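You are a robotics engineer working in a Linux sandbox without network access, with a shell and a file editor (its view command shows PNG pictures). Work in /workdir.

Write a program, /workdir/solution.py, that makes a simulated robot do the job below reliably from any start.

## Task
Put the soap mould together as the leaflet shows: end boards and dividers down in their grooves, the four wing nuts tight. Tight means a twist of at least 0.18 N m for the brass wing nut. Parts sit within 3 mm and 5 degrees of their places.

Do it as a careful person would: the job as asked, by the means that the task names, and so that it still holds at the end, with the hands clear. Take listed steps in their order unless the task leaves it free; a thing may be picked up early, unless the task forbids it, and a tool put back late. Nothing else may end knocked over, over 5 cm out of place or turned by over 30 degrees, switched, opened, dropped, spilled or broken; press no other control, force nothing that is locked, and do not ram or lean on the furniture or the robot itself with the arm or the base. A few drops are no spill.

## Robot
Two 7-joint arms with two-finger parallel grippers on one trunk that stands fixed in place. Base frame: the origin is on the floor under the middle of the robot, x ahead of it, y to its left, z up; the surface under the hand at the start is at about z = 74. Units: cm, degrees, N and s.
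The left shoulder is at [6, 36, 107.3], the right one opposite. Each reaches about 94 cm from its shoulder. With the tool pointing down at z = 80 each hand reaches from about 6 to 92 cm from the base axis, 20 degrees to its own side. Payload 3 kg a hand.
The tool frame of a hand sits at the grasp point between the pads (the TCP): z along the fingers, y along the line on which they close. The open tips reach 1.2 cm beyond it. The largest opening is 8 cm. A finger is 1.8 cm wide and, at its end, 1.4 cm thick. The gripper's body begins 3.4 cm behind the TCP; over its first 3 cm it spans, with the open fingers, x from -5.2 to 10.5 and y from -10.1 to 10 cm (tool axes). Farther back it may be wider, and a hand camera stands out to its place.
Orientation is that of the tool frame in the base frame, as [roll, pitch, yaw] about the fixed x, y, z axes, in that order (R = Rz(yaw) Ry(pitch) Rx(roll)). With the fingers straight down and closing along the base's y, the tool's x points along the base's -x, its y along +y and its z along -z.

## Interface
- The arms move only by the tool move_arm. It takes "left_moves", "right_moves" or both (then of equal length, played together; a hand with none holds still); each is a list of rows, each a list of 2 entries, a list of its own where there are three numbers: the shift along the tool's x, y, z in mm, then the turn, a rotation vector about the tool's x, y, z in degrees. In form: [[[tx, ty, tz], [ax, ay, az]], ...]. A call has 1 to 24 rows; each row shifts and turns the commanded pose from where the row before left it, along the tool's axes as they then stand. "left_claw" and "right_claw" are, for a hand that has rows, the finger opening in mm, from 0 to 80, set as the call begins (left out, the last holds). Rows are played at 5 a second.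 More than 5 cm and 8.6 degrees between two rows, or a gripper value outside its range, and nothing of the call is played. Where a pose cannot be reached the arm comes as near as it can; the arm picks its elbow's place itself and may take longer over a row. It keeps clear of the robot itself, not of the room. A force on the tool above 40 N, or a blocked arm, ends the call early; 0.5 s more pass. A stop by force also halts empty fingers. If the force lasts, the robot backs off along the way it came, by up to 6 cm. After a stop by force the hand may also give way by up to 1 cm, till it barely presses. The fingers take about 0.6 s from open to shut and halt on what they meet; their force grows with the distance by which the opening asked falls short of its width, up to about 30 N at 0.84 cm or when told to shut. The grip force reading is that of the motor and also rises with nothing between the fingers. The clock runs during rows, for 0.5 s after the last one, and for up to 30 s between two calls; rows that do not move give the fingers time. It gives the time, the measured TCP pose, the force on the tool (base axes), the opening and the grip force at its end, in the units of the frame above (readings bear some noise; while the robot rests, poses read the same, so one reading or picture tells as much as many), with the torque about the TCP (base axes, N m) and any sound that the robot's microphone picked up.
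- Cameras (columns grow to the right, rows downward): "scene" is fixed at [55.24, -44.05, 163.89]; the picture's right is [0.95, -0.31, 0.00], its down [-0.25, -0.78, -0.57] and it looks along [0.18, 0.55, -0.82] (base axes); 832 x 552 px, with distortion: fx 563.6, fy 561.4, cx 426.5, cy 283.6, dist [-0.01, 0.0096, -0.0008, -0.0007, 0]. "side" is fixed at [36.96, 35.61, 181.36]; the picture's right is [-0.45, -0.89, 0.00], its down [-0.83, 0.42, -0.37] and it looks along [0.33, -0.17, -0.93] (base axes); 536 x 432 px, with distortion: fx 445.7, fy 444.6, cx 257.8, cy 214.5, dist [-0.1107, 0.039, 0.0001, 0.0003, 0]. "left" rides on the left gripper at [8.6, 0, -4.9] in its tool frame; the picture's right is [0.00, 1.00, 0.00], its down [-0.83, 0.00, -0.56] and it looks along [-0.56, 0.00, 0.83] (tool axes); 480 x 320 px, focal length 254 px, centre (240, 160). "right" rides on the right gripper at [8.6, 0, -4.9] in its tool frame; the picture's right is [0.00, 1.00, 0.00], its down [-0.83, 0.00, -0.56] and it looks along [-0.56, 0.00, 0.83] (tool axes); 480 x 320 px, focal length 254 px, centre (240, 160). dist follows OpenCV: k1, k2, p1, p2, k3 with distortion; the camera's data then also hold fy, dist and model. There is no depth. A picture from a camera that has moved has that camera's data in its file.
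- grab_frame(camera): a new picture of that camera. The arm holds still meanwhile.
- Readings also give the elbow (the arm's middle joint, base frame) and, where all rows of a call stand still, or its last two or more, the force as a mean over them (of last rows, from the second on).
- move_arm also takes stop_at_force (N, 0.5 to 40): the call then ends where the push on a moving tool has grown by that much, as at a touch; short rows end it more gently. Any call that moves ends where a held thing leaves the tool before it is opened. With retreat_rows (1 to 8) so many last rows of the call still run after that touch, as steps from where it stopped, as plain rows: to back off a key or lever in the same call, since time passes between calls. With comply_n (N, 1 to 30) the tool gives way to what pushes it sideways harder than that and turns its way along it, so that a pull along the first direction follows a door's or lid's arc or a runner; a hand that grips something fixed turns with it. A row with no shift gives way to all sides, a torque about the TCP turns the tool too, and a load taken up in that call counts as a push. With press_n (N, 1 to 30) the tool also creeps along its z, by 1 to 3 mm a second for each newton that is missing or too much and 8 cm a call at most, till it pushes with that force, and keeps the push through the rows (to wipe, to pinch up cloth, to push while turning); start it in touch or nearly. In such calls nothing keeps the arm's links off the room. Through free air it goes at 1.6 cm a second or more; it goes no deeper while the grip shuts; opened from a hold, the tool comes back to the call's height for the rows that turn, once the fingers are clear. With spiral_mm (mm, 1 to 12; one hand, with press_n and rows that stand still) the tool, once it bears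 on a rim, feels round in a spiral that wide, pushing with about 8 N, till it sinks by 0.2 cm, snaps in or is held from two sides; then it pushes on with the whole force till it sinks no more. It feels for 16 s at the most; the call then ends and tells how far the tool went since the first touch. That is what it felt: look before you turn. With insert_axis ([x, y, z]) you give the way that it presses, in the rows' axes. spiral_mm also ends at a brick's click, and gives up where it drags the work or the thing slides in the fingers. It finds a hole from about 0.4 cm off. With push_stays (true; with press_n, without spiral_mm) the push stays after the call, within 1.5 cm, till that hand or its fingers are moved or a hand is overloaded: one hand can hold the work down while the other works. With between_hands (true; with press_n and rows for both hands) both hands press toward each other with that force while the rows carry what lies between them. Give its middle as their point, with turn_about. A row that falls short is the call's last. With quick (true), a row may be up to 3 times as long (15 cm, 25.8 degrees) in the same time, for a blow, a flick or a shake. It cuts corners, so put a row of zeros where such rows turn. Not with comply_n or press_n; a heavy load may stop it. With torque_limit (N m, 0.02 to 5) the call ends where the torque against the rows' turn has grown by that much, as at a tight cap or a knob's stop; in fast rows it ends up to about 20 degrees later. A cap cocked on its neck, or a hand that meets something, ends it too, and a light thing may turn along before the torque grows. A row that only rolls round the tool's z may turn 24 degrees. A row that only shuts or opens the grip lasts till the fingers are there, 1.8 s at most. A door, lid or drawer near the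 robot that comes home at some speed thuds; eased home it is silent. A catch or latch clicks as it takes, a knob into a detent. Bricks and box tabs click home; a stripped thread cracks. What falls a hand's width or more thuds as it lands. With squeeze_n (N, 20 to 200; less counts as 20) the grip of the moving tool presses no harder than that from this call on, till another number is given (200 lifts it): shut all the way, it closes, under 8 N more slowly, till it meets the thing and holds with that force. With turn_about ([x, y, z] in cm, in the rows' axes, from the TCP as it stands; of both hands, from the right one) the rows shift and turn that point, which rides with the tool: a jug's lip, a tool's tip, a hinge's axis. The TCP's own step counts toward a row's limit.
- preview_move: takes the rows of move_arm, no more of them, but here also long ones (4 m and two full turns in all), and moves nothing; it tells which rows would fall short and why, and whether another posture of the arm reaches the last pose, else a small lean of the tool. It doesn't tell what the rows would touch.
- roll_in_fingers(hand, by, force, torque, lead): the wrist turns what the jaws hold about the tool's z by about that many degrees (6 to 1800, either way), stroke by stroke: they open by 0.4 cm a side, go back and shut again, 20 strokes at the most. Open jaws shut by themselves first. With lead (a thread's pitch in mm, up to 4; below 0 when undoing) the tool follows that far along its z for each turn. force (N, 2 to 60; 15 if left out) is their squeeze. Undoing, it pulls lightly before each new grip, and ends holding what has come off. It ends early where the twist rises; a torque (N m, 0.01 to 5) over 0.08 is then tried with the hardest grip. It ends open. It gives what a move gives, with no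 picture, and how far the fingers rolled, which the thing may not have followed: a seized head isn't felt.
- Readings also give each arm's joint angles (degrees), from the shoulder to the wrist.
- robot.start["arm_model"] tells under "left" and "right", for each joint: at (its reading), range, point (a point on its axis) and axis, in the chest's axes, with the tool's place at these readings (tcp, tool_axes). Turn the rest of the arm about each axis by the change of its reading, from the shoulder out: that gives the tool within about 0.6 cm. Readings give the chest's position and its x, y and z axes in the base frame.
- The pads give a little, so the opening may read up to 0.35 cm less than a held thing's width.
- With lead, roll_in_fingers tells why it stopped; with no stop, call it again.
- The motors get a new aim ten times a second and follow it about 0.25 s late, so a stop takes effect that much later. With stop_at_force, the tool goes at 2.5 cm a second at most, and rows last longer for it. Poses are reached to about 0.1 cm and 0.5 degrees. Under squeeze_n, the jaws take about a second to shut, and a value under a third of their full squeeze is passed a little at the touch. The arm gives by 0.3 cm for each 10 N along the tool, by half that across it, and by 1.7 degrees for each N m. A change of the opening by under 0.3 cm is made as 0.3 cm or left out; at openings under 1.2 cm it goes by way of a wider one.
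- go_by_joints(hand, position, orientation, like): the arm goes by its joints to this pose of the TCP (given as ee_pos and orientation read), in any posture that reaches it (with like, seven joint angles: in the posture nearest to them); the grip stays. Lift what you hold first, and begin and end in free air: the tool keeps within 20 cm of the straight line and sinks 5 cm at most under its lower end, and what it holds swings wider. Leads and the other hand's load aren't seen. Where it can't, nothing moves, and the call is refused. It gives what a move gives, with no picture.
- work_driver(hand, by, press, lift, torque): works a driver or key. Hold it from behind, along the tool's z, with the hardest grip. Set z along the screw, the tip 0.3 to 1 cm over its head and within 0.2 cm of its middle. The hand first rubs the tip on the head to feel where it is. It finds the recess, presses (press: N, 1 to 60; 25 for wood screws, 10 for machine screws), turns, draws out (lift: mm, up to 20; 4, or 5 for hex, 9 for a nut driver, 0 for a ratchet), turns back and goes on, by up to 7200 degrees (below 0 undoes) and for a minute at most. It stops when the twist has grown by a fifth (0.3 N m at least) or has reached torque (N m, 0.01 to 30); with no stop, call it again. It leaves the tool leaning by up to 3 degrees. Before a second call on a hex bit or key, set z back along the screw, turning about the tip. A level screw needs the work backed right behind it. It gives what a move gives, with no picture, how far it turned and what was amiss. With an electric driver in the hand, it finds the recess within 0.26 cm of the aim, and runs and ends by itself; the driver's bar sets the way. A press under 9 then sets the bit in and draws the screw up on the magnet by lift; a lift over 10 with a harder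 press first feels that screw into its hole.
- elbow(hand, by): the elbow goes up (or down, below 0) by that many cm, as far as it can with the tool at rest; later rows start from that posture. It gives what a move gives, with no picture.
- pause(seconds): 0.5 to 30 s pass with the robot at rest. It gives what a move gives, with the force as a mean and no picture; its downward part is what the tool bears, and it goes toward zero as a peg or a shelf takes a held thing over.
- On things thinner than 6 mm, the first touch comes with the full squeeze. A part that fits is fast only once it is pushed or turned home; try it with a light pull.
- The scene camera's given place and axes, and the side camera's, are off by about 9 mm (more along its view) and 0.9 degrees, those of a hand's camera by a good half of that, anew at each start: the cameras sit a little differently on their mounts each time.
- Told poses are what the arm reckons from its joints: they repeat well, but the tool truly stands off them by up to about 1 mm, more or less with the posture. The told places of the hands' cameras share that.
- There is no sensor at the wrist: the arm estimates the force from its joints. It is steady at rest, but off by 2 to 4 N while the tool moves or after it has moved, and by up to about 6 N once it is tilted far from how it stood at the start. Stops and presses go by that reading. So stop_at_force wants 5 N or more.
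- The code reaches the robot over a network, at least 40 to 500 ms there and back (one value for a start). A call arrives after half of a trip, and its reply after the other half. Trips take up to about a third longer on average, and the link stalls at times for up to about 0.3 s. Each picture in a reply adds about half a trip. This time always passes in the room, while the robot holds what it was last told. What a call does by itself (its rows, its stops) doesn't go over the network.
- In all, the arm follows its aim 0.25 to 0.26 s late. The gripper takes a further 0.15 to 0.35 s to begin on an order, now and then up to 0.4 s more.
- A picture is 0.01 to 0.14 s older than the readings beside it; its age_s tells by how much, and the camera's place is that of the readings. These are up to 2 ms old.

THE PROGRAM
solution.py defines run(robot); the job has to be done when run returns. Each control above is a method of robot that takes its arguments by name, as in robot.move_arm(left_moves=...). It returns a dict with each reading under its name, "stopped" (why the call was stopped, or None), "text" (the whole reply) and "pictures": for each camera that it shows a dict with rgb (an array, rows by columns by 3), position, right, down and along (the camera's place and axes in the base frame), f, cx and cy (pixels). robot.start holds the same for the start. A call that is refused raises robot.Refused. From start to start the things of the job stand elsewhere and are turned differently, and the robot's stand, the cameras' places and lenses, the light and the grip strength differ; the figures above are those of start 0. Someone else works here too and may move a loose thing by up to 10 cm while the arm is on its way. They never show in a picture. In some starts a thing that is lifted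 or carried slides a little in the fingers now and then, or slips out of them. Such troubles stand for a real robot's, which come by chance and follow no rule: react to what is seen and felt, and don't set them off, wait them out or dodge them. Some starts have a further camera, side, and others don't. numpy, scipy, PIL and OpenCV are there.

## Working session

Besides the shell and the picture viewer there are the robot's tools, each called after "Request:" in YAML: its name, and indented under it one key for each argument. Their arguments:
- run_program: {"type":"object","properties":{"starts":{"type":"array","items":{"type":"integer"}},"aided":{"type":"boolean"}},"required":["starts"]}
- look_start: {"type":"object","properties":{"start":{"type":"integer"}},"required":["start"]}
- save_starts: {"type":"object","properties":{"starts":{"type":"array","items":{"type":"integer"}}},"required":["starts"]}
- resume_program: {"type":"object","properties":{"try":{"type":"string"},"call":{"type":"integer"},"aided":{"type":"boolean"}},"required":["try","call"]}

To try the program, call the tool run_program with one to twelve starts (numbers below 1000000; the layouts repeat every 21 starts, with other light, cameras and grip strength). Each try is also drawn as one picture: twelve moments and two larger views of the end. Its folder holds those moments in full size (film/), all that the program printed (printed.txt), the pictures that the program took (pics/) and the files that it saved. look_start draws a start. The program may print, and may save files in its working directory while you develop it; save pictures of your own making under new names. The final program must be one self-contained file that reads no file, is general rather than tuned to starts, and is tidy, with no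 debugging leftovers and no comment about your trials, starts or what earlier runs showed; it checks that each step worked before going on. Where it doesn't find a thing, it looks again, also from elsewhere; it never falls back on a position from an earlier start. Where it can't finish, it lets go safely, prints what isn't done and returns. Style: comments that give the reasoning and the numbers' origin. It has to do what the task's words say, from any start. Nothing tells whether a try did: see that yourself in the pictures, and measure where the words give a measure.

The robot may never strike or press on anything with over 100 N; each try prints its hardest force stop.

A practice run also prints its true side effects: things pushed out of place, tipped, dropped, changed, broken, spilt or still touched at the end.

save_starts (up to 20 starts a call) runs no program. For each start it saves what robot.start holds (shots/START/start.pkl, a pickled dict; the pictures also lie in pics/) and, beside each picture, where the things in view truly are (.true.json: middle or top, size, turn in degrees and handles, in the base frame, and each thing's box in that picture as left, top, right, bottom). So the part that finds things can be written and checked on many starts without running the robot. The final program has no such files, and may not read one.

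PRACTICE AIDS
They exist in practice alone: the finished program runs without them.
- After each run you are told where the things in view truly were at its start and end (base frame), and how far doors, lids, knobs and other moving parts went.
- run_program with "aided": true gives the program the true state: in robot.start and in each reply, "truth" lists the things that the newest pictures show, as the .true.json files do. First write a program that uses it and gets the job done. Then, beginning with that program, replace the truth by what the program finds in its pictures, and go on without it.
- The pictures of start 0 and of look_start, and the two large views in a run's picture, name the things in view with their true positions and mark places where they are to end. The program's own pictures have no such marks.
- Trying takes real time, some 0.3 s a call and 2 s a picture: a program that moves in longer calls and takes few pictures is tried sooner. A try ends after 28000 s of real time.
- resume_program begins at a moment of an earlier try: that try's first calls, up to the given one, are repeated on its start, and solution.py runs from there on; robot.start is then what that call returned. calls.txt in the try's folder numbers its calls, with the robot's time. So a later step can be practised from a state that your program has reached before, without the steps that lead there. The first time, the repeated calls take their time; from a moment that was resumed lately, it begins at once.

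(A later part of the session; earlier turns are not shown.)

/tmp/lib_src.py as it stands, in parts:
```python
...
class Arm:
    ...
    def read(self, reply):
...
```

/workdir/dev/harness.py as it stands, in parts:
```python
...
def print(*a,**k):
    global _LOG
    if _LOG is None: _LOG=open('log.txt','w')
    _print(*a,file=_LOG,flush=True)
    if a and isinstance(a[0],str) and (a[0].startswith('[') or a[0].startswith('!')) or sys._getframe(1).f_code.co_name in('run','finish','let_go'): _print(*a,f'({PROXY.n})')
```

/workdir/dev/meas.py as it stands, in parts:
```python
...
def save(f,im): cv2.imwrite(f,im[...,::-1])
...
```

```bash
cd /workdir; dev/lg 078_start1073 157 162 170 | cut -c1-150; grep -n "^survey" runs/078_start1073/log.txt | cut -c1-140; dev/lg 078_start1073 200 232 170 | grep -v "slid " | cut -c1-150; grep -n "fit side held" runs/078_start1073/log.txt | sed -n 8,16p | cut -c1-150
```

```text
158 t226.9 l t<let_go n19 p[79.34 53.39 80.86] e[0.23 -0.17 -0.15] F[0.2 -0.2 -2.8] Tz-0.12 o2.41
159 t229.3 l m<let_go n9 p[79.07 53.55 78.55] e[-0.04 -0.01 0.04] F[1. 0. -0.7] Tz-0.12 o2.41
160 t230.9 l grip<let_go n4 p[79.07 53.55 78.55] e[-0.04 -0. 0.04] F[1. -0.2 -0.7] Tz-0.09 o3.6
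161 t233.2 l m<let_go n9 p[79.13 53.6 91.77] e[0.02 0.05 -0.03] F[0.2 -0.1 -2.5] Tz-0.18 o3.6
== survey 162 t=233.2 [0]
38:survey 42 took 8.8 [('base', None, [68.6, 16.5, 77.8]), ('slotted block', None, [79.8, -17.3, 75.2]), ('end board', None, [81.3, -27.2, 7
286:survey 201 took 13.2 [('base', None, [61.4, 6.0, 77.8]), ('side', 1, [56.7, 6.1, 78.3]), ('slotted block', None, [79.8, -17.4, 75.1]), (
1110:survey 786 took 12.7 [('base', None, [60.8, 6.1, 78.0]), ('side', 0, [65.7, 6.0, 78.3]), ('side', 1, [56.3, 6.2, 78.4]), ('divider', No
1188:survey 845 took 12.8 [('base', None, [60.9, 6.1, 78.0]), ('side', 0, [65.7, 6.0, 78.4]), ('side', 1, [56.3, 6.2, 78.3]), ('divider', 1,
1266:survey 903 took 12.6 [('base', None, [60.9, 6.1, 78.0]), ('side', 0, [65.7, 6.0, 78.3]), ('side', 1, [56.2, 6.3, 78.3]), ('divider', 1,
 base [[0.0, 0.2], [0.1, 2.8], [-0.0, -3.8]] [0.94 0.57 0.95 0.38 0.22 0.39 0.51 0.3 0.56]
survey 201 took 13.2 [('base', None, [61.4, 6.0, 77.8]), ('side', 1, [56.7, 6.1, 78.3]), ('slotted block', None, [79.8, -17.4, 75.1]), ('end board', N
== mount_sides 201 t=289.2 []
== take 201 t=289.2 ['left', 'side']
203 t311.2 l t<close_on n36 p[78.94 53.62 84.49] e[-0.03 -0.03 -0.06] F[0.2 1.1 -0.9] Tz0.12 o3.63
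 fit side share 1.00 [79.07 53.5 73.97] r[0. 0. -1.02] d[0.1 -0.16 -0.07] [0. 0. -0.11]
205 t312.1 l m<close_on n1 p[79.04 53.45 82.43] e[-0.03 -0.04 -0.05] F[0.6 0.1 0.3] Tz0.08 o3.63
206 t314.5 l m<lower n9 p[78.97 53.45 78.4] e[-0.1 -0.04 -0.08] F[0.8 0.4 0.7] Tz0.01 o3.63
207 t316.8 l grip<close_on n6 p[78.97 53.47 78.43] e[-0.1 -0.03 -0.05] F[0.9 0.8 0.9] Tz0.08 o2.41
 fit side held share 1.00 [-1.09 0.03 4.41] r[23.42 -0. -178.45] d[-0.02 0.03 0.1] [-0. -0.15 0.02]
== insert 208 t=316.8 ['left', 0]
209 t321.6 l t<over_mould n20 p[66.11 5.8 88.25] e[0.06 -0.05 -0.07] F[-0.7 0.2 -3.3] Tz-0.1 o2.41
 fit base+1 share 0.89 [61.36 5.97 74.02] r[0. 0. 88.91] d[0. -0.04 0.04] [0. 0. -0.01]
 fit side held share 1.00 [-1.1 0.03 4.4] r[-23.63 0.02 178.41] d[-0. -0. -0.02] [-0. -0.13 -0.06]
 fit side held share 1.00 [-1.07 0.02 4.32] r[23.17 -0.1 -178.27] d[0. 0.02 0.01] [-0.09 -0.01 0.22]
 fit base+1 share 0.90 [61.35 5.97 74.02] r[0. 0. 88.75] d[-0. 0.01 0.] [0. 0. -0.16]
 line_up [0.1 0.02 1.84]
212 t322.9 l m<line_up n2 p[65.98 5.83 86.42] e[-0.01 -0.04 -0.12] F[1. 0.2 -2.1] Tz-0.04 o2.41
 fit side held share 1.00 [-1.09 0.03 4.39] r[-23.59 0.01 178.43] d[0. 0. -0.02] [0. -0.11 -0.04]
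 fit side held share 1.00 [-1.07 0.02 4.32] r[23.17 -0.09 -178.27] d[0. 0.02 0.01] [-0.09 -0.01 0.22]
 fit base+1 share 0.93 [61.35 5.98 74.04] r[0. 0. 88.76] d[-0. 0.01 0.02] [0. 0. 0.01]
 line_up [0.09 0.02 0.1]
214 t324.1 l m<line_up n2 p[66.04 5.81 86.47] e[0.01 -0.05 -0.14] F[0.5 -0.1 -2.4] Tz0.15 o2.41
 fit side held share 1.00 [-1.1 0.03 4.38] r[-23.76 0.02 178.39] d[-0.01 0. -0.03] [-0. -0.22 -0.06]
 fit side held share 1.00 [-1.07 0.02 4.32] r[23.17 -0.1 -178.26] d[0. 0.02 0.01] [-0.09 -0.01 0.23]
 fit base+1 share 0.94 [61.36 5.98 74.04] r[0. 0. 88.77] d[0.01 -0. -0.] [0. 0. 0.01]
 line_up [0.13 0.05 0.08]
216 t325.2 l m<line_up n2 p[65.98 5.78 86.53] e[-0.03 -0.06 -0.1] F[1.7 0.1 -2.6] Tz0.0 o2.41
 fit side held share 1.00 [-1.09 0.03 4.39] r[-23.63 0.01 178.42] d[0. 0. -0.03] [0. -0.13 -0.05]
 fit side held share 1.00 [-1.07 0.02 4.32] r[23.17 -0.1 -178.27] d[0. 0.02 0.01] [-0.09 -0.01 0.22]
 fit base+1 share 0.95 [61.33 5.96 74.05] r[0. 0. 88.75] d[-0.03 -0.02 0.01] [0. 0. -0.02]
 line_up [0.07 0.04 0.09]
218 t326.4 l m<line_up n2 p[66.08 5.82 86.45] e[0.02 -0.03 -0.14] F[1. 0.4 -2.] Tz0.0 o2.41
219 t328.6 l enter<insert n8 p[66.08 5.83 85.59] e[0.02 -0.03 -0.1] F[1.7 0. -1.8] Tz-0.11 o2.41
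 fit side held share 1.00 [-1.11 0.03 4.36] r[-23.98 0.02 178.34] d[-0.02 0. -0.05] [-0. -0.36 -0.08]
 fit side held share 1.00 [-1.07 0.02 4.32] r[23.17 -0.1 -178.27] d[0. 0.02 0.01] [-0.09 -0.01 0.22]
 sunk [0.9 0.85]
221 t332.3 l m<insert n15 p[66.08 5.83 80.28] e[0.03 -0.03 0.04] F[0.6 -0.8 1.2] Tz-0.06 o2.41
223 t334.6 l grip<release n4 p[66.09 5.81 80.17] e[0.05 -0.05 -0.07] F[0.4 -0.6 0.7] Tz-0.07 o3.6
224 t336.0 l m<release n4 p[66.03 5.78 87.13] e[-0.01 -0.08 -0.11] F[-0.5 0.5 -1.1] Tz-0.07 o3.6
 fit side share 1.00 [66.1 5.93 75.76] r[0.05 -0.03 89.09] d[0.07 0.07 -0.09] [0.05 0.01 0.34]
== insert_boards 226 t=336.0 ['end board']
== insert_board 226 t=336.0 []
== take 226 t=336.0 ['right', 'end board']
227 t339.9 l park<use n15 p[61.96 55.93 99.93] e[-0.04 -0.07 -0.07] F[-0.3 -1.3 -0.9] Tz-0.11 o3.6
229 t346.0 r t<close_on n25 p[81.21 -27.26 85.73] e[-0.05 -0.07 -0.03] F[-0.5 -1.7 -1.] Tz0.06 o1.75
 fit slotted block+6 share 0.88 [79.84 -17.35 73.94] r[0. 0. 98.88] d[0.05 0. 0.01] [0. 0. -0.12]
 fit end board share 1.00 [81.25 -27.22 74.74] r[-0.04 0.06 99.07] d[-0.03 -0.03 -0.03] [0. -0. 0.33]
231 t347.1 r m<close_on n1 p[81.26 -27.24 83.73] e[0.01 -0.02 -0.01] F[-0.8 -1. -0.4] Tz0.07 o1.75
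232 t349.7 r m<lower n10 p[81.27 -27.23 79.74] e[0.02 -0.01 0.] F[-1. -1.2 1.] Tz0.12 o1.75
112:    fit side held share 0.95 [-0.06  0.03  4.62] r[   0.11   -0.   -179.93] d[-0.04  0.03  0.13] [-0.   -0.14  0.07]
116:    fit side held share 0.90 [-0.05  0.02  4.62] r[   0.06    0.   -179.95] d[ 0.01 -0.   -0.  ] [ 0.    0.03 -0.03]
118:    fit side held share 0.95 [-0.02  0.03  4.5 ] r[  -0.07   -0.07 -179.59] d[0.   0.03 0.01] [-0.04 -0.02  0.41]
122:    fit side held share 0.90 [-0.03  0.02  4.63] r[  -0.21   -0.   -179.9 ] d[ 0.03 -0.01  0.02] [-0.    0.2   0.03]
124:    fit side held share 0.95 [-0.02  0.04  4.5 ] r[  -0.08   -0.08 -179.63] d[0.   0.04 0.01] [-0.05 -0.02  0.37]
128:    fit side held share 0.90 [-0.03  0.02  4.64] r[  -0.21   -0.   -179.9 ] d[ 0.03 -0.01  0.02] [-0.    0.2   0.03]
130:    fit side held share 0.95 [-0.02  0.04  4.5 ] r[  -0.08   -0.08 -179.63] d[0.   0.04 0.01] [-0.05 -0.02  0.37]
134:    fit side held share 0.85 [0.15 0.02 4.62] r[  -3.38    0.01 -179.86] d[ 0.21 -0.01  0.01] [0.   2.22 0.04]
136:    fit side held share 0.85 [0.19 0.04 4.5 ] r[  -3.56   -0.04 -179.51] d[0.   0.04 0.01] [-0.02 -0.02  0.42]
```

```bash
cd /workdir; ls runs/078_start1073/fit_01{07,12,14,25}.jpg; python3 -c "
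from PIL import Image
import numpy as np
ims=[np.array(Image.open(f'/workdir/runs/078_start1073/fit_{n:04d}.jpg')) for n in (112,114)]
Image.fromarray(np.vstack(ims)).save('/tmp/a.png')"
```

```text
runs/078_start1073/fit_0107.jpg
runs/078_start1073/fit_0112.jpg
runs/078_start1073/fit_0114.jpg
runs/078_start1073/fit_0125.jpg
```

View /tmp/a.png

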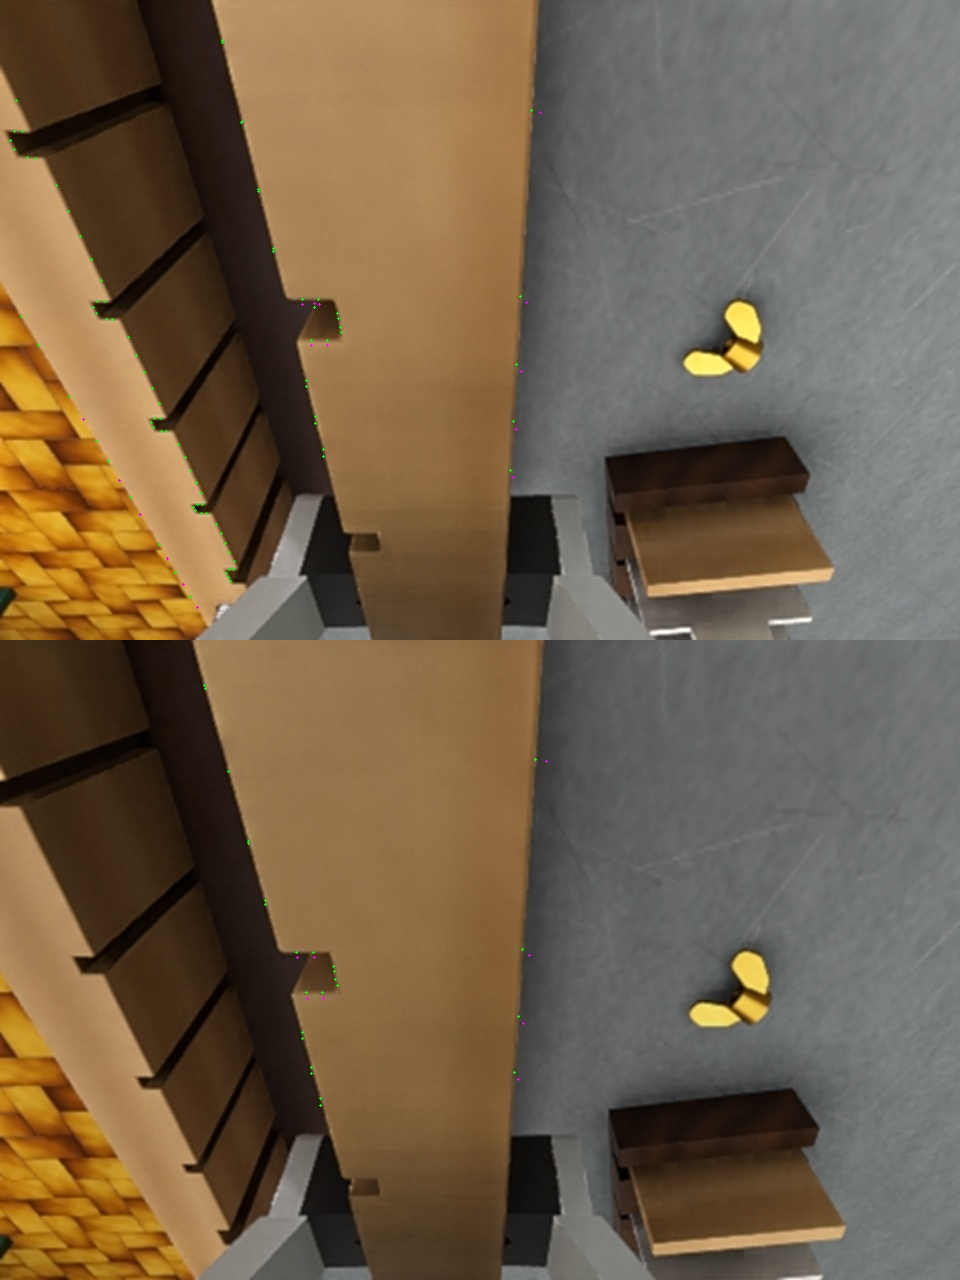

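```bash
cd /workdir; sed -n '1092,1112p;1170,1190p' runs/078_start1073/log.txt | cut -c1-420; dev/lg 078_start1073 786 806 170 | grep -v "slid " | cut -c1-150
```

```text
779 t1408.8 l travel<survey n4 p[65.93 25.93 92.03] e[-0.07 -0.07  0.03] F[-0.8  2.3  0.6] Tz0.03 o7.99 q[-10,20,21,120,-21,34,-134]
781 t1412.7 l travel<survey n16 p[65.95 25.98 92.06] e[-0.05 -0.02  0.06] F[-0.7  0.1 -0.2] Tz0.1 o7.99 q[3,21,7,114,-3,45,-34]
783 t1416.5 l travel<survey n16 p[67.94 23.97 92.04] e[-0.06 -0.03  0.04] F[-0.8  1.4 -1.2] Tz0.07 o7.99 q[20,25,-10,108,6,47,77]
785 t1418.2 l travel<survey n4 p[ 67.9   24.   103.05] e[-0.1   0.    0.05] F[-0.6 -0.3 -0.4] Tz0.02 o7.99 q[16,18,-8,101,14,64,72]
  base [[0.2, 0.0], [0.3, 4.1], [0.1, -4.0]] [0.81 0.38 0.37]
  add side [65.7   6.   78.35] [0.91]
  add side [56.27  6.24 78.35] [0.88]
  add divider [60.96  0.19 79.26] [0.91]
  add divider [61.04  4.13 79.28] [0.92]
  add divider [61.08  8.17 79.29] [0.9]
  add divider [61.06 12.13 79.3 ] [0.91]
  add end board [60.76 -4.11 78.34] [1.]
  add end board [61.04 16.41 78.4 ] [0.98]
  add wing nut [65.44 -6.8  82.12] [0.69 0.45 0.44 0.41 0.41 0.36 0.39 0.41 0.41 0.69 0.93 0.93]
  add wing nut [56.05 -6.6  82.13] [0.46 0.84 0.88 0.84 0.47 0.42 0.43 0.38 0.37 0.37 0.41 0.42]
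  add wing nut [65.91 18.77 82.05] [0.98 0.95 0.39 0.4  0.38 0.34 0.33 0.39 0.41 0.44 0.41 0.98]
  add wing nut [56.52 18.97 82.09] [0.88 0.8  0.41 0.44 0.46 0.43 0.47 0.45 0.5  0.45 0.48 0.65]
  add slotted block [ 79.78 -17.28  75.12] [0.94]
survey 786 took 12.7 [('base', None, [60.8, 6.1, 78.0]), ('side', 0, [65.7, 6.0, 78.3]), ('side', 1, [56.3, 6.2, 78.4]), ('divider', None, [61.0, 0.2, 79.3]), ('divider', 2, [61.0, 4.1, 79.3]), ('divider', 3, [61.1, 8.2, 79.3]), ('divider', 4, [61.1, 12.1, 79.3]), ('end board', 0, [60.8, -4.1, 78.3]), ('end board', 5, [61.0, 16.4, 78.4]), ('wing nut', 0, [65.4, -6.8, 82.1]), ('wing nut', 1, [56.0, -6.6, 82.1]), ('win
== mount_sides 786 t=1418.2 []
== insert_boards 786 t=1418.2 ['end board']
838 t1505.3 l travel<survey n4 p[65.91 31.04 92.03] e[-0.09  0.04  0.03] F[ 0.1  2.  -0.4] Tz-0.03 o7.99 q[-6,18,12,123,-14,32,-144]
840 t1509.2 l travel<survey n16 p[65.96 31.04 92.04] e[-0.04  0.04  0.04] F[-0.4 -0.6 -0.6] Tz0.01 o7.99 q[9,20,-4,115,2,45,-42]
842 t1513.1 l travel<survey n16 p[67.93 29.05 92.1 ] e[-0.07  0.05  0.1 ] F[-0.1  1.  -1.2] Tz-0.13 o7.99 q[25,24,-20,110,11,47,69]
844 t1514.7 l travel<survey n4 p[ 68.    28.99 102.99] e[ 0.   -0.01 -0.01] F[-1.4  0.2 -1.8] Tz-0.03 o7.99 q[20,18,-18,102,17,65,65]
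  base [[0.0, 0.0], [0.1, 4.0], [-0.0, -4.0]] [0.92 0.41 0.42]
  add side [65.73  6.03 78.37] [0.94]
  add side [56.27  6.24 78.33] [0.91]
  add divider [60.85  0.19 79.25] [0.92]
  add divider [61.07  4.13 79.25] [0.93]
  add divider [61.11  8.16 79.27] [0.91]
  add divider [61.05 12.14 79.28] [0.91]
  add end board [60.81 -4.14 78.36] [1.]
  add end board [61.05 16.44 78.37] [0.99]
  add wing nut [65.44 -6.8  82.11] [0.8  0.43 0.41 0.42 0.38 0.38 0.39 0.38 0.42 0.53 0.94 0.95]
  add wing nut [56.04 -6.59 82.11] [0.47 0.66 0.85 0.84 0.49 0.45 0.43 0.41 0.45 0.43 0.39 0.45]
  add wing nut [65.96 18.78 82.06] [0.98 0.93 0.44 0.41 0.37 0.38 0.37 0.39 0.43 0.47 0.6  0.98]
  add wing nut [56.55 19.01 82.09] [0.83 0.81 0.52 0.45 0.42 0.48 0.45 0.5  0.51 0.51 0.54 0.55]
  add slotted block [ 79.77 -17.28  75.11] [0.94]
survey 845 took 12.8 [('base', None, [60.9, 6.1, 78.0]), ('side', 0, [65.7, 6.0, 78.4]), ('side', 1, [56.3, 6.2, 78.3]), ('divider', 1, [60.8, 0.2, 79.2]), ('divider', None, [61.1, 4.1, 79.3]), ('divider', 3, [61.1, 8.2, 79.3]), ('divider', 4, [61.1, 12.1, 79.3]), ('end board', 0, [60.8, -4.1, 78.4]), ('end board', 5, [61.0, 16.4, 78.4]), ('wing nut', 0, [65.4, -6.8, 82.1]), ('wing nut', 1, [56.0, -6.6, 82.1]), ('win
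== mount_sides 845 t=1514.7 []
== insert_boards 845 t=1514.7 ['end board']
== mount_sides 786 t=1418.2 []
== insert_boards 786 t=1418.2 ['end board']
== insert_boards 786 t=1418.2 ['divider']
== insert_board 786 t=1418.2 []
== take 786 t=1418.2 ['right', 'divider']
787 t1433.8 l park<use n11 p[61.92 56.04 100.04] e[-0.08 0.04 0.04] F[0.7 0.7 -1.2] Tz-0.02 o7.99
788 t1439.2 r t<close_on n24 p[61.02 0.25 88.16] e[0.07 0.07 -0.01] F[0.4 -1.3 -0.2] Tz0.05 o1.62
 fit divider share 0.93 [60.92 0.14 75.76] r[0.04 0.02 88.75] d[-0.04 -0.04 -0.] [0. 0. -0.07]
790 t1440.1 r m<close_on n1 p[60.98 0.16 86.21] e[0.06 0.01 0.05] F[-0.6 -0.7 -0.1] Tz0.09 o1.62
791 t1442.5 r m<lower n9 p[60.95 0.2 82.17] e[0.03 0.05 0.01] F[-0.6 -1.3 0.5] Tz0.21 o1.62
792 t1444.6 r grip<close_on n6 p[60.95 0.16 82.16] e[0.03 0.02 0.] F[-0.2 -2.3 0.7] Tz0.23 o0.4
 fit divider held share 1.00 [-0.1 -0.01 6.38] r[-0.07 -0.17 90.04] d[-0.06 -0.01 -0.03] [0.07 -0.16 0.04]
== insert 793 t=1444.6 ['right', 1]
794 t1446.9 r t<over_mould n8 p[60.83 0.12 89.8] e[0.05 0.04 0.06] F[-0.6 -1. 0.9] Tz0.12 o0.4
 fit base+11 share 0.84 [60.87 6.07 74.09] r[0. 0. 88.78] d[0.02 -0.01 -0.04] [0. 0. -0.14]
 fit divider held share 1.00 [-0. -0.02 6.1] r[-1.74 -1.82 90.07] d[0.1 -0.02 -0.29] [-0.02 -2.12 0.04]
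 fit divider held share 0.98 [-0.05 -0.01 6.41] r[0.05 -0.05 90.17] d[-0. -0.01 -0.] [0.06 -0. 0.17]
 fit base+11 share 0.84 [60.87 6.06 74.09] r[0. 0. 88.78] d[-0. -0. 0.] [0. 0. -0.01]
 fit side share 0.96 [65.72 6. 75.71] r[-0.1 0.12 88.79] d[0. 0.03 0.] [-0. -0. -0.03]
 fit side share 0.74 [56.26 6.24 75.72] r[0.11 -0.22 -91.29] d[-0.04 0.01 0.] [0. -0. 0.01]
 line_up [0.08 0.02 2.17]
797 t1448.7 r m<line_up n2 p[60.86 0.11 87.57] e[-0. 0.02 -0.] F[-1. -0.9 -0.4] Tz0.07 o0.4
 fit divider held share 1.00 [0.09 -0.02 6.47] r[0.54 0.24 90.12] d[0.19 -0.01 0.09] [0.12 0.65 0.08]
 fit divider held share 1.00 [-0.05 -0.01 6.42] r[0.07 -0.07 90.19] d[0. -0.01 0.] [0.09 -0. 0.19]
 fit base+11 share 0.86 [60.83 6.08 74.06] r[0. 0. 88.82] d[-0.04 0.02 -0.03] [0. 0. 0.05]
 fit side share 0.99 [65.68 6.04 75.68] r[-0.1 0.12 88.77] d[0. 0.01 0.] [-0. -0. -0.06]
 fit side share 0.75 [56.22 6.27 75.69] r[0.11 -0.22 -91.23] d[-0.01 0.01 0.] [0. 0. 0.01]
 line_up [0.02 0.04 0.05]
799 t1451.3 r enter<insert n8 p[60.89 0.13 86.74] e[0.02 0.04 0.07] F[-1.2 -0.7 0.1] Tz0.17 o0.4
 fit divider held share 0.98 [0.02 -0.03 6.11] r[-1.47 -1.63 90.05] d[0.12 -0.02 -0.27] [0.04 -1.82 0.02]
 fit divider held share 0.98 [-0.05 -0.01 6.41] r[0.07 -0.06 90.2] d[-0. -0.01 -0.] [0.09 0. 0.2]
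 sunk [0.83 0.83]
801 t1454.7 r m<insert n13 p[60.87 0.14 82.18] e[0.01 0.05 0.26] F[-1.1 -0.4 1.4] Tz0.08 o0.4 STOP row 13 (right hand): the force on the tool changed 
803 t1456.5 r grip<release n4 p[60.88 0.14 82.18] e[0.01 -0. -0.] F[-1.1 -0.4 1.4] Tz0.09 o1.58
804 t1457.9 r m<release n4 p[60.87 0.17 89.11] e[-0. 0.03 -0.07] F[-1.4 -1.7 -0.3] Tz0.06 o1.58
 fit side share 0.97 [65.72 6.03 75.68] r[-0.1 0.12 88.77] d[0.04 -0.01 0.] [-0. -0. -0.01]
 fit side share 0.83 [56.23 6.25 75.69] r[0.11 -0.22 -91.25] d[0.01 -0.02 0.] [-0. -0. -0.02]
 fit divider share 0.98 [60.84 0.17 75.66] r[-0.13 -0.26 88.89] d[-0. 0.03 -0.04] [0.08 -0.25 0.19]
== fit_nuts 806 t=1457.9 []
== survey 806 t=1457.9 [5]
```

```bash
cd /workdir; cat > dev/falseneg.py <<'E'
import glob,sys,re,ast
import numpy as np
zs=[]
for d in sorted(glob.glob(f'/workdir/runs/{sys.argv[1]}_start*')):
    try: L=open(d+'/log.txt').read().split('\n')
    except: continue
    for l in L:
        m=re.match(r'survey (\d+) took \S+ (.*)',l)
        if not m: continue
        th=ast.literal_eval(m[2])
        if not th: continue
        b=th[0][2]; zs.append(b[2])
        for n,seat,p in th[1:]:
            z={'side':78.4,'end board':78.4,'divider':79.3,'wing nut':82.1}.get(n)
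            if z and seat is None and abs(p[2]-z)<0.7 and np.hypot(p[0]-b[0],p[1]-b[1])<15: print(d[14:],m[1],n,p,'base',b)
print(np.unique(zs,return_counts=True))
E
python3 dev/falseneg.py '0[67][4-8]'
```

```text
078_start1073 786 divider [61.0, 0.2, 79.3] base [60.8, 6.1, 78.0]
078_start1073 845 divider [61.1, 4.1, 79.3] base [60.9, 6.1, 78.0]
078_start1083 297 side [56.6, 7.4, 78.3] base [61.1, 7.9, 77.6]
078_start1083 297 end board [62.6, -2.3, 78.3] base [61.1, 7.9, 77.6]
078_start1083 297 end board [60.0, 18.2, 78.3] base [61.1, 7.9, 77.6]
078_start1083 363 end board [62.4, -2.3, 78.3] base [61.1, 7.8, 77.6]
(array([77.6, 77.7, 77.8, 77.9, 78. , 78.1]), array([  9,  23,  90, 112,  30,   1]))
```

```bash
cd /workdir; dev/lg 078_start1080 222 276 170 | grep "sunk\|line_up \[\|enter\|STOP\|==\|fit side \|fit base" | cut -c1-130 | head -40; echo; dev/lg 078_start1083 425 476 170 | grep "sunk\|enter\|STOP\|==\|slid" | cut -c1-150 | head -30
```

```text
 fit side share 1.00 [64.53 6.11 75.77] r[-0. 0.01 88.35] d[0.01 0.06 0.02] [-0.01 0.01 0.23]
== insert_boards 224 t=393.6 ['end board']
== insert_board 224 t=393.6 []
== take 224 t=393.6 ['right', 'end board']
== insert 232 t=410.7 ['right', 0]
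 fit base+2 share 0.91 [59.75 6.12 73.9] r[0. 0. 88.3] d[-0.07 -0.08 -0.05] [0. 0. 0.18]
 fit base+2 share 0.91 [59.75 6.12 73.89] r[0. 0. 88.29] d[-0. 0. -0.01] [0. 0. -0.01]
 fit side share 0.98 [64.47 6.03 75.71] r[-0. 0.01 88.52] d[0.02 -0.01 0.] [0. -0. 0.]
 fit side share 0.80 [55.08 6.23 75.72] r[0.12 -0.26 -91.52] d[-0.01 0. 0.] [-0. 0. -0.04]
 line_up [0.05 0.15 1.96]
 fit base+2 share 0.94 [59.75 6.12 73.88] r[0. 0. 88.27] d[0. -0.01 -0.01] [0. 0. -0.02]
 fit side share 0.99 [64.48 6.02 75.7] r[-0. 0.01 88.51] d[0.01 -0.01 0.] [0. -0. 0.01]
 fit side share 0.82 [55.08 6.23 75.71] r[0.12 -0.26 -91.55] d[-0. 0.01 0.] [-0. 0. -0.01]
 line_up [0.04 0.08 0.05]
 fit base+2 share 0.93 [59.71 6.13 73.89] r[0. 0. 88.31] d[-0.04 0.01 0.01] [0. 0. 0.04]
 fit side share 0.99 [64.45 6.03 75.71] r[-0. 0.01 88.54] d[0.01 -0.01 0.] [0. 0. -0.01]
 fit side share 0.81 [55.04 6.25 75.72] r[0.12 -0.26 -91.5] d[0. 0. 0.] [-0. -0. 0.01]
 line_up [0.02 0.05 0.07]
240 t421.6 r enter<insert n8 p[59.57 -4.14 85.38] e[-0.03 -0.03 -0.01] F[-2.6 -0.1 1.3] Tz0.02 o0.87
 sunk [0.95 0.88]
242 t424.9 r m<insert n13 p[59.65 -4.16 81.99] e[0.05 -0.04 1.35] F[-2.2 0.2 2.] Tz0.22 o0.87 STOP row 12 (right hand): the force 
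 fit base+2 share 0.92 [59.71 6.15 73.9] r[0. 0. 88.39] d[-0. 0.02 0.01] [0. 0. 0.08]
 fit side share 0.99 [64.46 6.05 75.71] r[-0. 0.01 88.59] d[0.01 -0. 0.] [-0. -0. -0.03]
 fit side share 0.78 [55.04 6.26 75.72] r[0.12 -0.26 -91.47] d[-0. 0. 0.] [-0. 0. -0.05]
 line_up [0.03 0.03 0.35]
 fit base+2 share 0.93 [59.72 6.15 73.89] r[0. 0. 88.44] d[0.02 0. -0.] [0. 0. 0.05]
 fit side share 0.99 [64.48 6.06 75.71] r[-0. 0.01 88.62] d[0.01 -0. 0.] [-0. 0. -0.01]
 fit side share 0.81 [55.06 6.27 75.72] r[0.12 -0.26 -91.45] d[0.01 0.01 0.] [-0. 0. -0.02]
 line_up [0.03 0.02 0.02]
248 t437.5 r enter<insert n30 p[59.57 -4.09 85.41] e[-0.06 0.04 -0.04] F[-2.7 -0.4 1.] Tz0.14 o0.87
 sunk [0.87 0.88]
250 t440.9 r m<insert n13 p[59.64 -4.09 81.96] e[0. 0.03 1.26] F[-2.6 -0.7 1.9] Tz0.07 o0.87 STOP row 12 (right hand): the force o
 fit base+2 share 0.94 [59.72 6.14 73.92] r[0. 0. 88.49] d[-0. -0.01 0.03] [0. 0. 0.05]
 fit side share 1.00 [64.5 6.06 75.74] r[-0. 0.01 88.59] d[0.02 0. 0.] [0. 0. -0.08]
 fit side share 0.81 [55.06 6.26 75.75] r[0.12 -0.26 -91.35] d[0. 0. 0.] [-0. -0. 0.05]
 line_up [0.01 0.02 0.43]
 fit base+2 share 0.94 [59.71 6.14 73.91] r[0. 0. 88.53] d[-0.01 -0. -0.01] [0. 0. 0.05]
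 fit side share 1.00 [64.5 6.06 75.73] r[-0. 0.01 88.6] d[0.01 0. 0.] [-0. 0. -0.04]
 fit side share 0.83 [55.05 6.26 75.74] r[0.12 -0.26 -91.27] d[0.01 0.01 0.] [-0. -0. 0.03]
 line_up [0.02 0.01 0.1]

== insert_boards 428 t=674.2 ['end board']
== insert_board 428 t=674.2 []
== take 428 t=674.2 ['right', 'end board']
== insert 435 t=687.0 ['right', 0]
 slid end board [0.11 0.11 0.23] [0.11 -0.05 -0.19] [0.32 -0.67 -0.37]
 slid end board [0.46 0.04 0.34] [0.34 -0.02 -0.25] [0.05 1.34 -0.18]
441 t693.9 r enter<insert n8 p[60.25 18. 85.9] e[0.13 -0.04 0.65] F[-1.4 -1.8 8.5] Tz0.1 o0.94
 slid end board [0.37 0.06 0.33] [0.21 -0.03 -0.2] [0.11 1.85 -0.25]
 sunk [0.29 0.22]
 slid end board [0.36 0.05 0.23] [0.24 -0.03 -0.13] [0.1 1.37 -0.2]
 slid end board [0.46 0.05 0.31] [0.19 -0.03 -0.1] [0.08 3.01 -0.19]
448 t704.0 r enter<insert n30 p[60.29 18.04 85.92] e[0.15 0. 0.59] F[0.6 0.3 7.5] Tz-0.05 o0.94
 slid end board [0.13 0.06 0.24] [0.13 -0.03 -0.24] [0.11 0.05 -0.21]
 sunk [0.32 0.3]
 slid end board [0.36 0.03 0.2] [0.21 -0.02 -0.08] [0.01 1.67 -0.13]
 slid end board [0.39 0.05 0.34] [0.06 -0.03 0.09] [0.11 3.73 -0.19]
 slid end board [0.21 0.04 0.34] [0.21 -0.03 -0.32] [0.05 -0.16 -0.17]
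457 t715.4 r enter<insert n30 p[60.33 17.93 85.91] e[0.19 -0.04 0.59] F[0.9 -0.3 8.3] Tz0.01 o0.94
 slid end board [0.39 0.03 0.25] [0.29 -0.02 -0.17] [-0.13 1.17 -0.12]
 sunk [0.32 0.27]
 slid end board [0.36 0.05 0.23] [0.08 -0.03 0.02] [0.08 3.08 -0.18]
 slid end board [0.23 0.05 0.23] [0.11 -0.03 -0.13] [0.08 1.37 -0.2]
464 t725.4 r enter<insert n30 p[60.32 17.96 85.91] e[0.16 -0.02 0.55] F[0.6 -1.5 10.8] Tz0.06 o0.94
 slid end board [0.4 0.04 0.28] [0.18 -0.02 -0.11] [0.02 2.42 -0.16]
 sunk [0.41 0.41]
 slid end board [0.41 0.02 0.36] [0.28 -0.01 -0.26] [-0.02 1.45 -0.09]
 slid end board [0.28 0.07 0.19] [0.04 -0.03 0.02] [0.18 2.58 -0.23]
 slid end board [0.2 0.05 0.28] [0.18 -0.03 -0.27] [0.09 0.21 -0.2]
473 t736.7 r enter<insert n30 p[60.37 17.93 85.92] e[0.2 -0.04 0.61] F[2. -0.6 9.7] Tz0.01 o0.94
 slid end board [0.31 0.02 0.39] [0.31 -0.01 -0.39] [-0.01 0. -0.1]
```

```bash
cd /workdir; grep -n "^survey\|^== take\|^== insert \|^Looking" runs/078_start1083/log.txt | cut -c1-330 | sed -n 1,42p | sed "s/('slotted block[^)]*), //; s/('wing nut.*//; s/('divider', None.*//"; echo; grep -n "^survey\|^== take\|^== insert \|^Looking" runs/078_start1080/log.txt | cut -c1-330 | sed -n 8,36p | sed "s/('slotted block[^)]*), //; s/('wing nut.*//; s/('divider', None.*//"
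```

```text
38:survey 42 took 10.9 [('base', None, [77.5, 3.9, 77.7]), ('end board', None, [67.7, -31.4, 77.3]), 
40:== take 42 t=56.5 ['left', 'side']
47:== insert 48 t=80.0 ['left', 1]
84:== take 67 t=100.6 ['left', 'wing nut']
140:== take 119 t=180.0 ['left', 'side']
147:== insert 125 t=190.9 ['left', 0]
185:== take 143 t=210.4 ['right', 'end board']
194:== insert 150 t=225.7 ['right', 0]
232:== take 166 t=245.4 ['right', 'end board']
240:== insert 172 t=256.7 ['right', 5]
271:== take 186 t=274.4 ['right', 'divider']
279:== insert 192 t=285.7 ['right', 1]
309:== take 206 t=303.2 ['right', 'divider']
317:== insert 212 t=314.3 ['right', 2]
347:== take 226 t=331.9 ['right', 'divider']
355:== insert 232 t=343.0 ['right', 3]
385:== take 246 t=361.4 ['right', 'divider']
393:== insert 252 t=372.5 ['right', 4]
395:Looking again: the right arm did not get to [61.9  1.8 89.4]: stopped in row 4 (right hand): the held thing left the tool; the commanded pose is now the measured one.
437:survey 297 took 25.8 [('base', None, [61.1, 7.9, 77.6]), ('side', None, [56.6, 7.4, 78.3]), ('side', 1, [65.9, 8.4, 78.3]), 
440:== take 297 t=432.7 ['left', 'side']
458:== take 312 t=481.7 ['left', 'side']
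465:== insert 318 t=488.9 ['left', 0]
467:Looking again: the left arm did not get to [56.4  7.4 88.1]: stopped in row 12 (left hand): the held thing left the tool; the commanded pose is now the measured one.
511:survey 363 took 34.5 [('base', None, [61.1, 7.8, 77.6]), ('side', 1, [65.9, 8.3, 78.3]), 
514:== take 363 t=548.1 ['left', 'side']
535:== take 382 t=605.2 ['left', 'side']
558:== take 405 t=646.8 ['left', 'side']
566:== insert 412 t=656.0 ['left', 0]
597:== take 428 t=674.2 ['right', 'end board']
605:== insert 435 t=687.0 ['right', 0]
729:Looking again: the end board did not go in.
774:survey 520 took 6.8 [('base', None, [61.1, 7.9, 77.7]), ('side', 0, [56.4, 7.4, 78.3]), ('side', 1, [65.9, 8.4, 78.3]), ('divider', 1, [60.5, 13.9, 79.2]), ('divider', 2, [60.9, 9.8, 79.1]), ('divider', 3, [61.3, 5.8, 79.2]), ('end board', 0, [60.0, 18.2, 78.3]), ('end board', 5, [62.3, -2.3, 78.3]), ('slotted block', None, 
779:== take 520 t=799.1 ['right', 'divider']
788:== insert 527 t=817.2 ['right', 4]
819:== take 541 t=835.0 ['left', 'wing nut']
828:Looking again: the left arm did not get to [66.3 36.3 77.5]: stopped in row 5 (left hand): the held thing left the tool; the commanded pose is now the measured one.
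868:survey 593 took 10.1 [('base', None, [61.1, 7.9, 77.7]), ('side', 0, [56.5, 7.4, 78.3]), ('side', 1, [65.9, 8.4, 78.3]), ('divider', 1, [60.5, 13.8, 79.2]), ('divider', 2, [61.0, 9.8, 79.1]), ('divider', 3, [61.4, 5.8, 79.2]), ('divider', 4, [61.9, 1.9, 79.2]), ('end board', 0, [60.0, 18.1, 78.3]), ('end board', 5, [62.4, -2
874:== take 593 t=912.5 ['left', 'wing nut']
894:== take 607 t=945.1 ['left', 'wing nut']
915:== take 625 t=971.5 ['left', 'wing nut']
1002:== take 694 t=1132.1 ['left', 'wing nut']

172:Looking again: the left arm did not get to [79.5 35.2 77.7]: stopped in row 10 (left hand): the held thing left the tool; the commanded pose is now the measured one.
212:survey 180 took 13.0 [('base', None, [75.8, 9.2, 77.8]), ('side', 1, [75.2, 13.9, 78.4]), ('end board', None, [81.7, -38.0, 77.3]), 
238:== take 204 t=360.8 ['left', 'side']
245:== insert 211 t=376.2 ['left', 0]
270:== take 224 t=393.6 ['right', 'end board']
279:== insert 232 t=410.7 ['right', 0]
400:Looking again: the end board did not go in.
451:survey 320 took 13.3 [('base', None, [59.7, 6.2, 77.8]), ('side', 0, [64.5, 6.1, 78.4]), ('side', 1, [55.0, 6.3, 78.4]), 
476:== take 338 t=605.5 ['right', 'end board']
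493:== take 354 t=637.4 ['right', 'end board']
502:== insert 364 t=658.1 ['right', 0]
504:Looking again: the right arm did not get to [62.8 -4.2 87.9]: stopped in row 4 (right hand): the held thing left the tool; the commanded pose is now the measured one.
553:survey 409 took 14.1 [('base', None, [59.7, 6.2, 77.8]), ('side', 0, [64.5, 6.1, 78.3]), ('side', 1, [55.0, 6.3, 78.4]), 
557:== take 409 t=727.6 ['right', 'end board']
566:== insert 417 t=757.4 ['right', 0]
596:== take 430 t=773.3 ['right', 'end board']
603:== insert 436 t=782.0 ['right', 5]
651:== take 454 t=802.5 ['right', 'divider']
659:== insert 460 t=813.5 ['right', 1]
661:Looking again: the right arm did not get to [59.6  0.1 89.5]: stopped in row 14 (right hand): the held thing left the tool; the commanded pose is now the measured one.
709:survey 503 took 17.0 [('base', None, [59.7, 6.2, 77.8]), ('side', 0, [64.5, 6.1, 78.3]), ('side', 1, [55.0, 6.3, 78.4]), ('end board', 0, [59.6, -4.1, 78.3]), ('end board', 5, [60.0, 16.5, 78.4]), 
738:== take 524 t=941.5 ['left', 'divider']
741:Looking again: the divider is not where it was.
787:survey 569 took 14.0 [('base', None, [61.5, 23.0, 77.8]), ('side', 0, [66.3, 22.9, 78.3]), ('side', 1, [56.8, 23.1, 78.4]), ('end board', 0, [61.3, 12.7, 78.3]), ('end board', 5, [61.8, 33.3, 78.3]), 
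792:== take 569 t=1022.6 ['left', 'wing nut']
798:Looking again: the fingers missed the wing nut.
845:survey 620 took 14.0 [('base', None, [61.5, 23.0, 77.8]), ('side', 0, [66.3, 22.9, 78.4]), ('side', 1, [56.8, 23.1, 78.4]), ('end board', 0, [61.3, 12.7, 78.4]), ('end board', 5, [61.7, 33.3, 78.4]), 
850:== take 620 t=1126.2 ['left', 'wing nut']
858:Looking again: the left arm did not get to [80.  42.  77.8]: stopped in row 5 (left hand): the held thing left the tool; the commanded pose is now the measured one.
```

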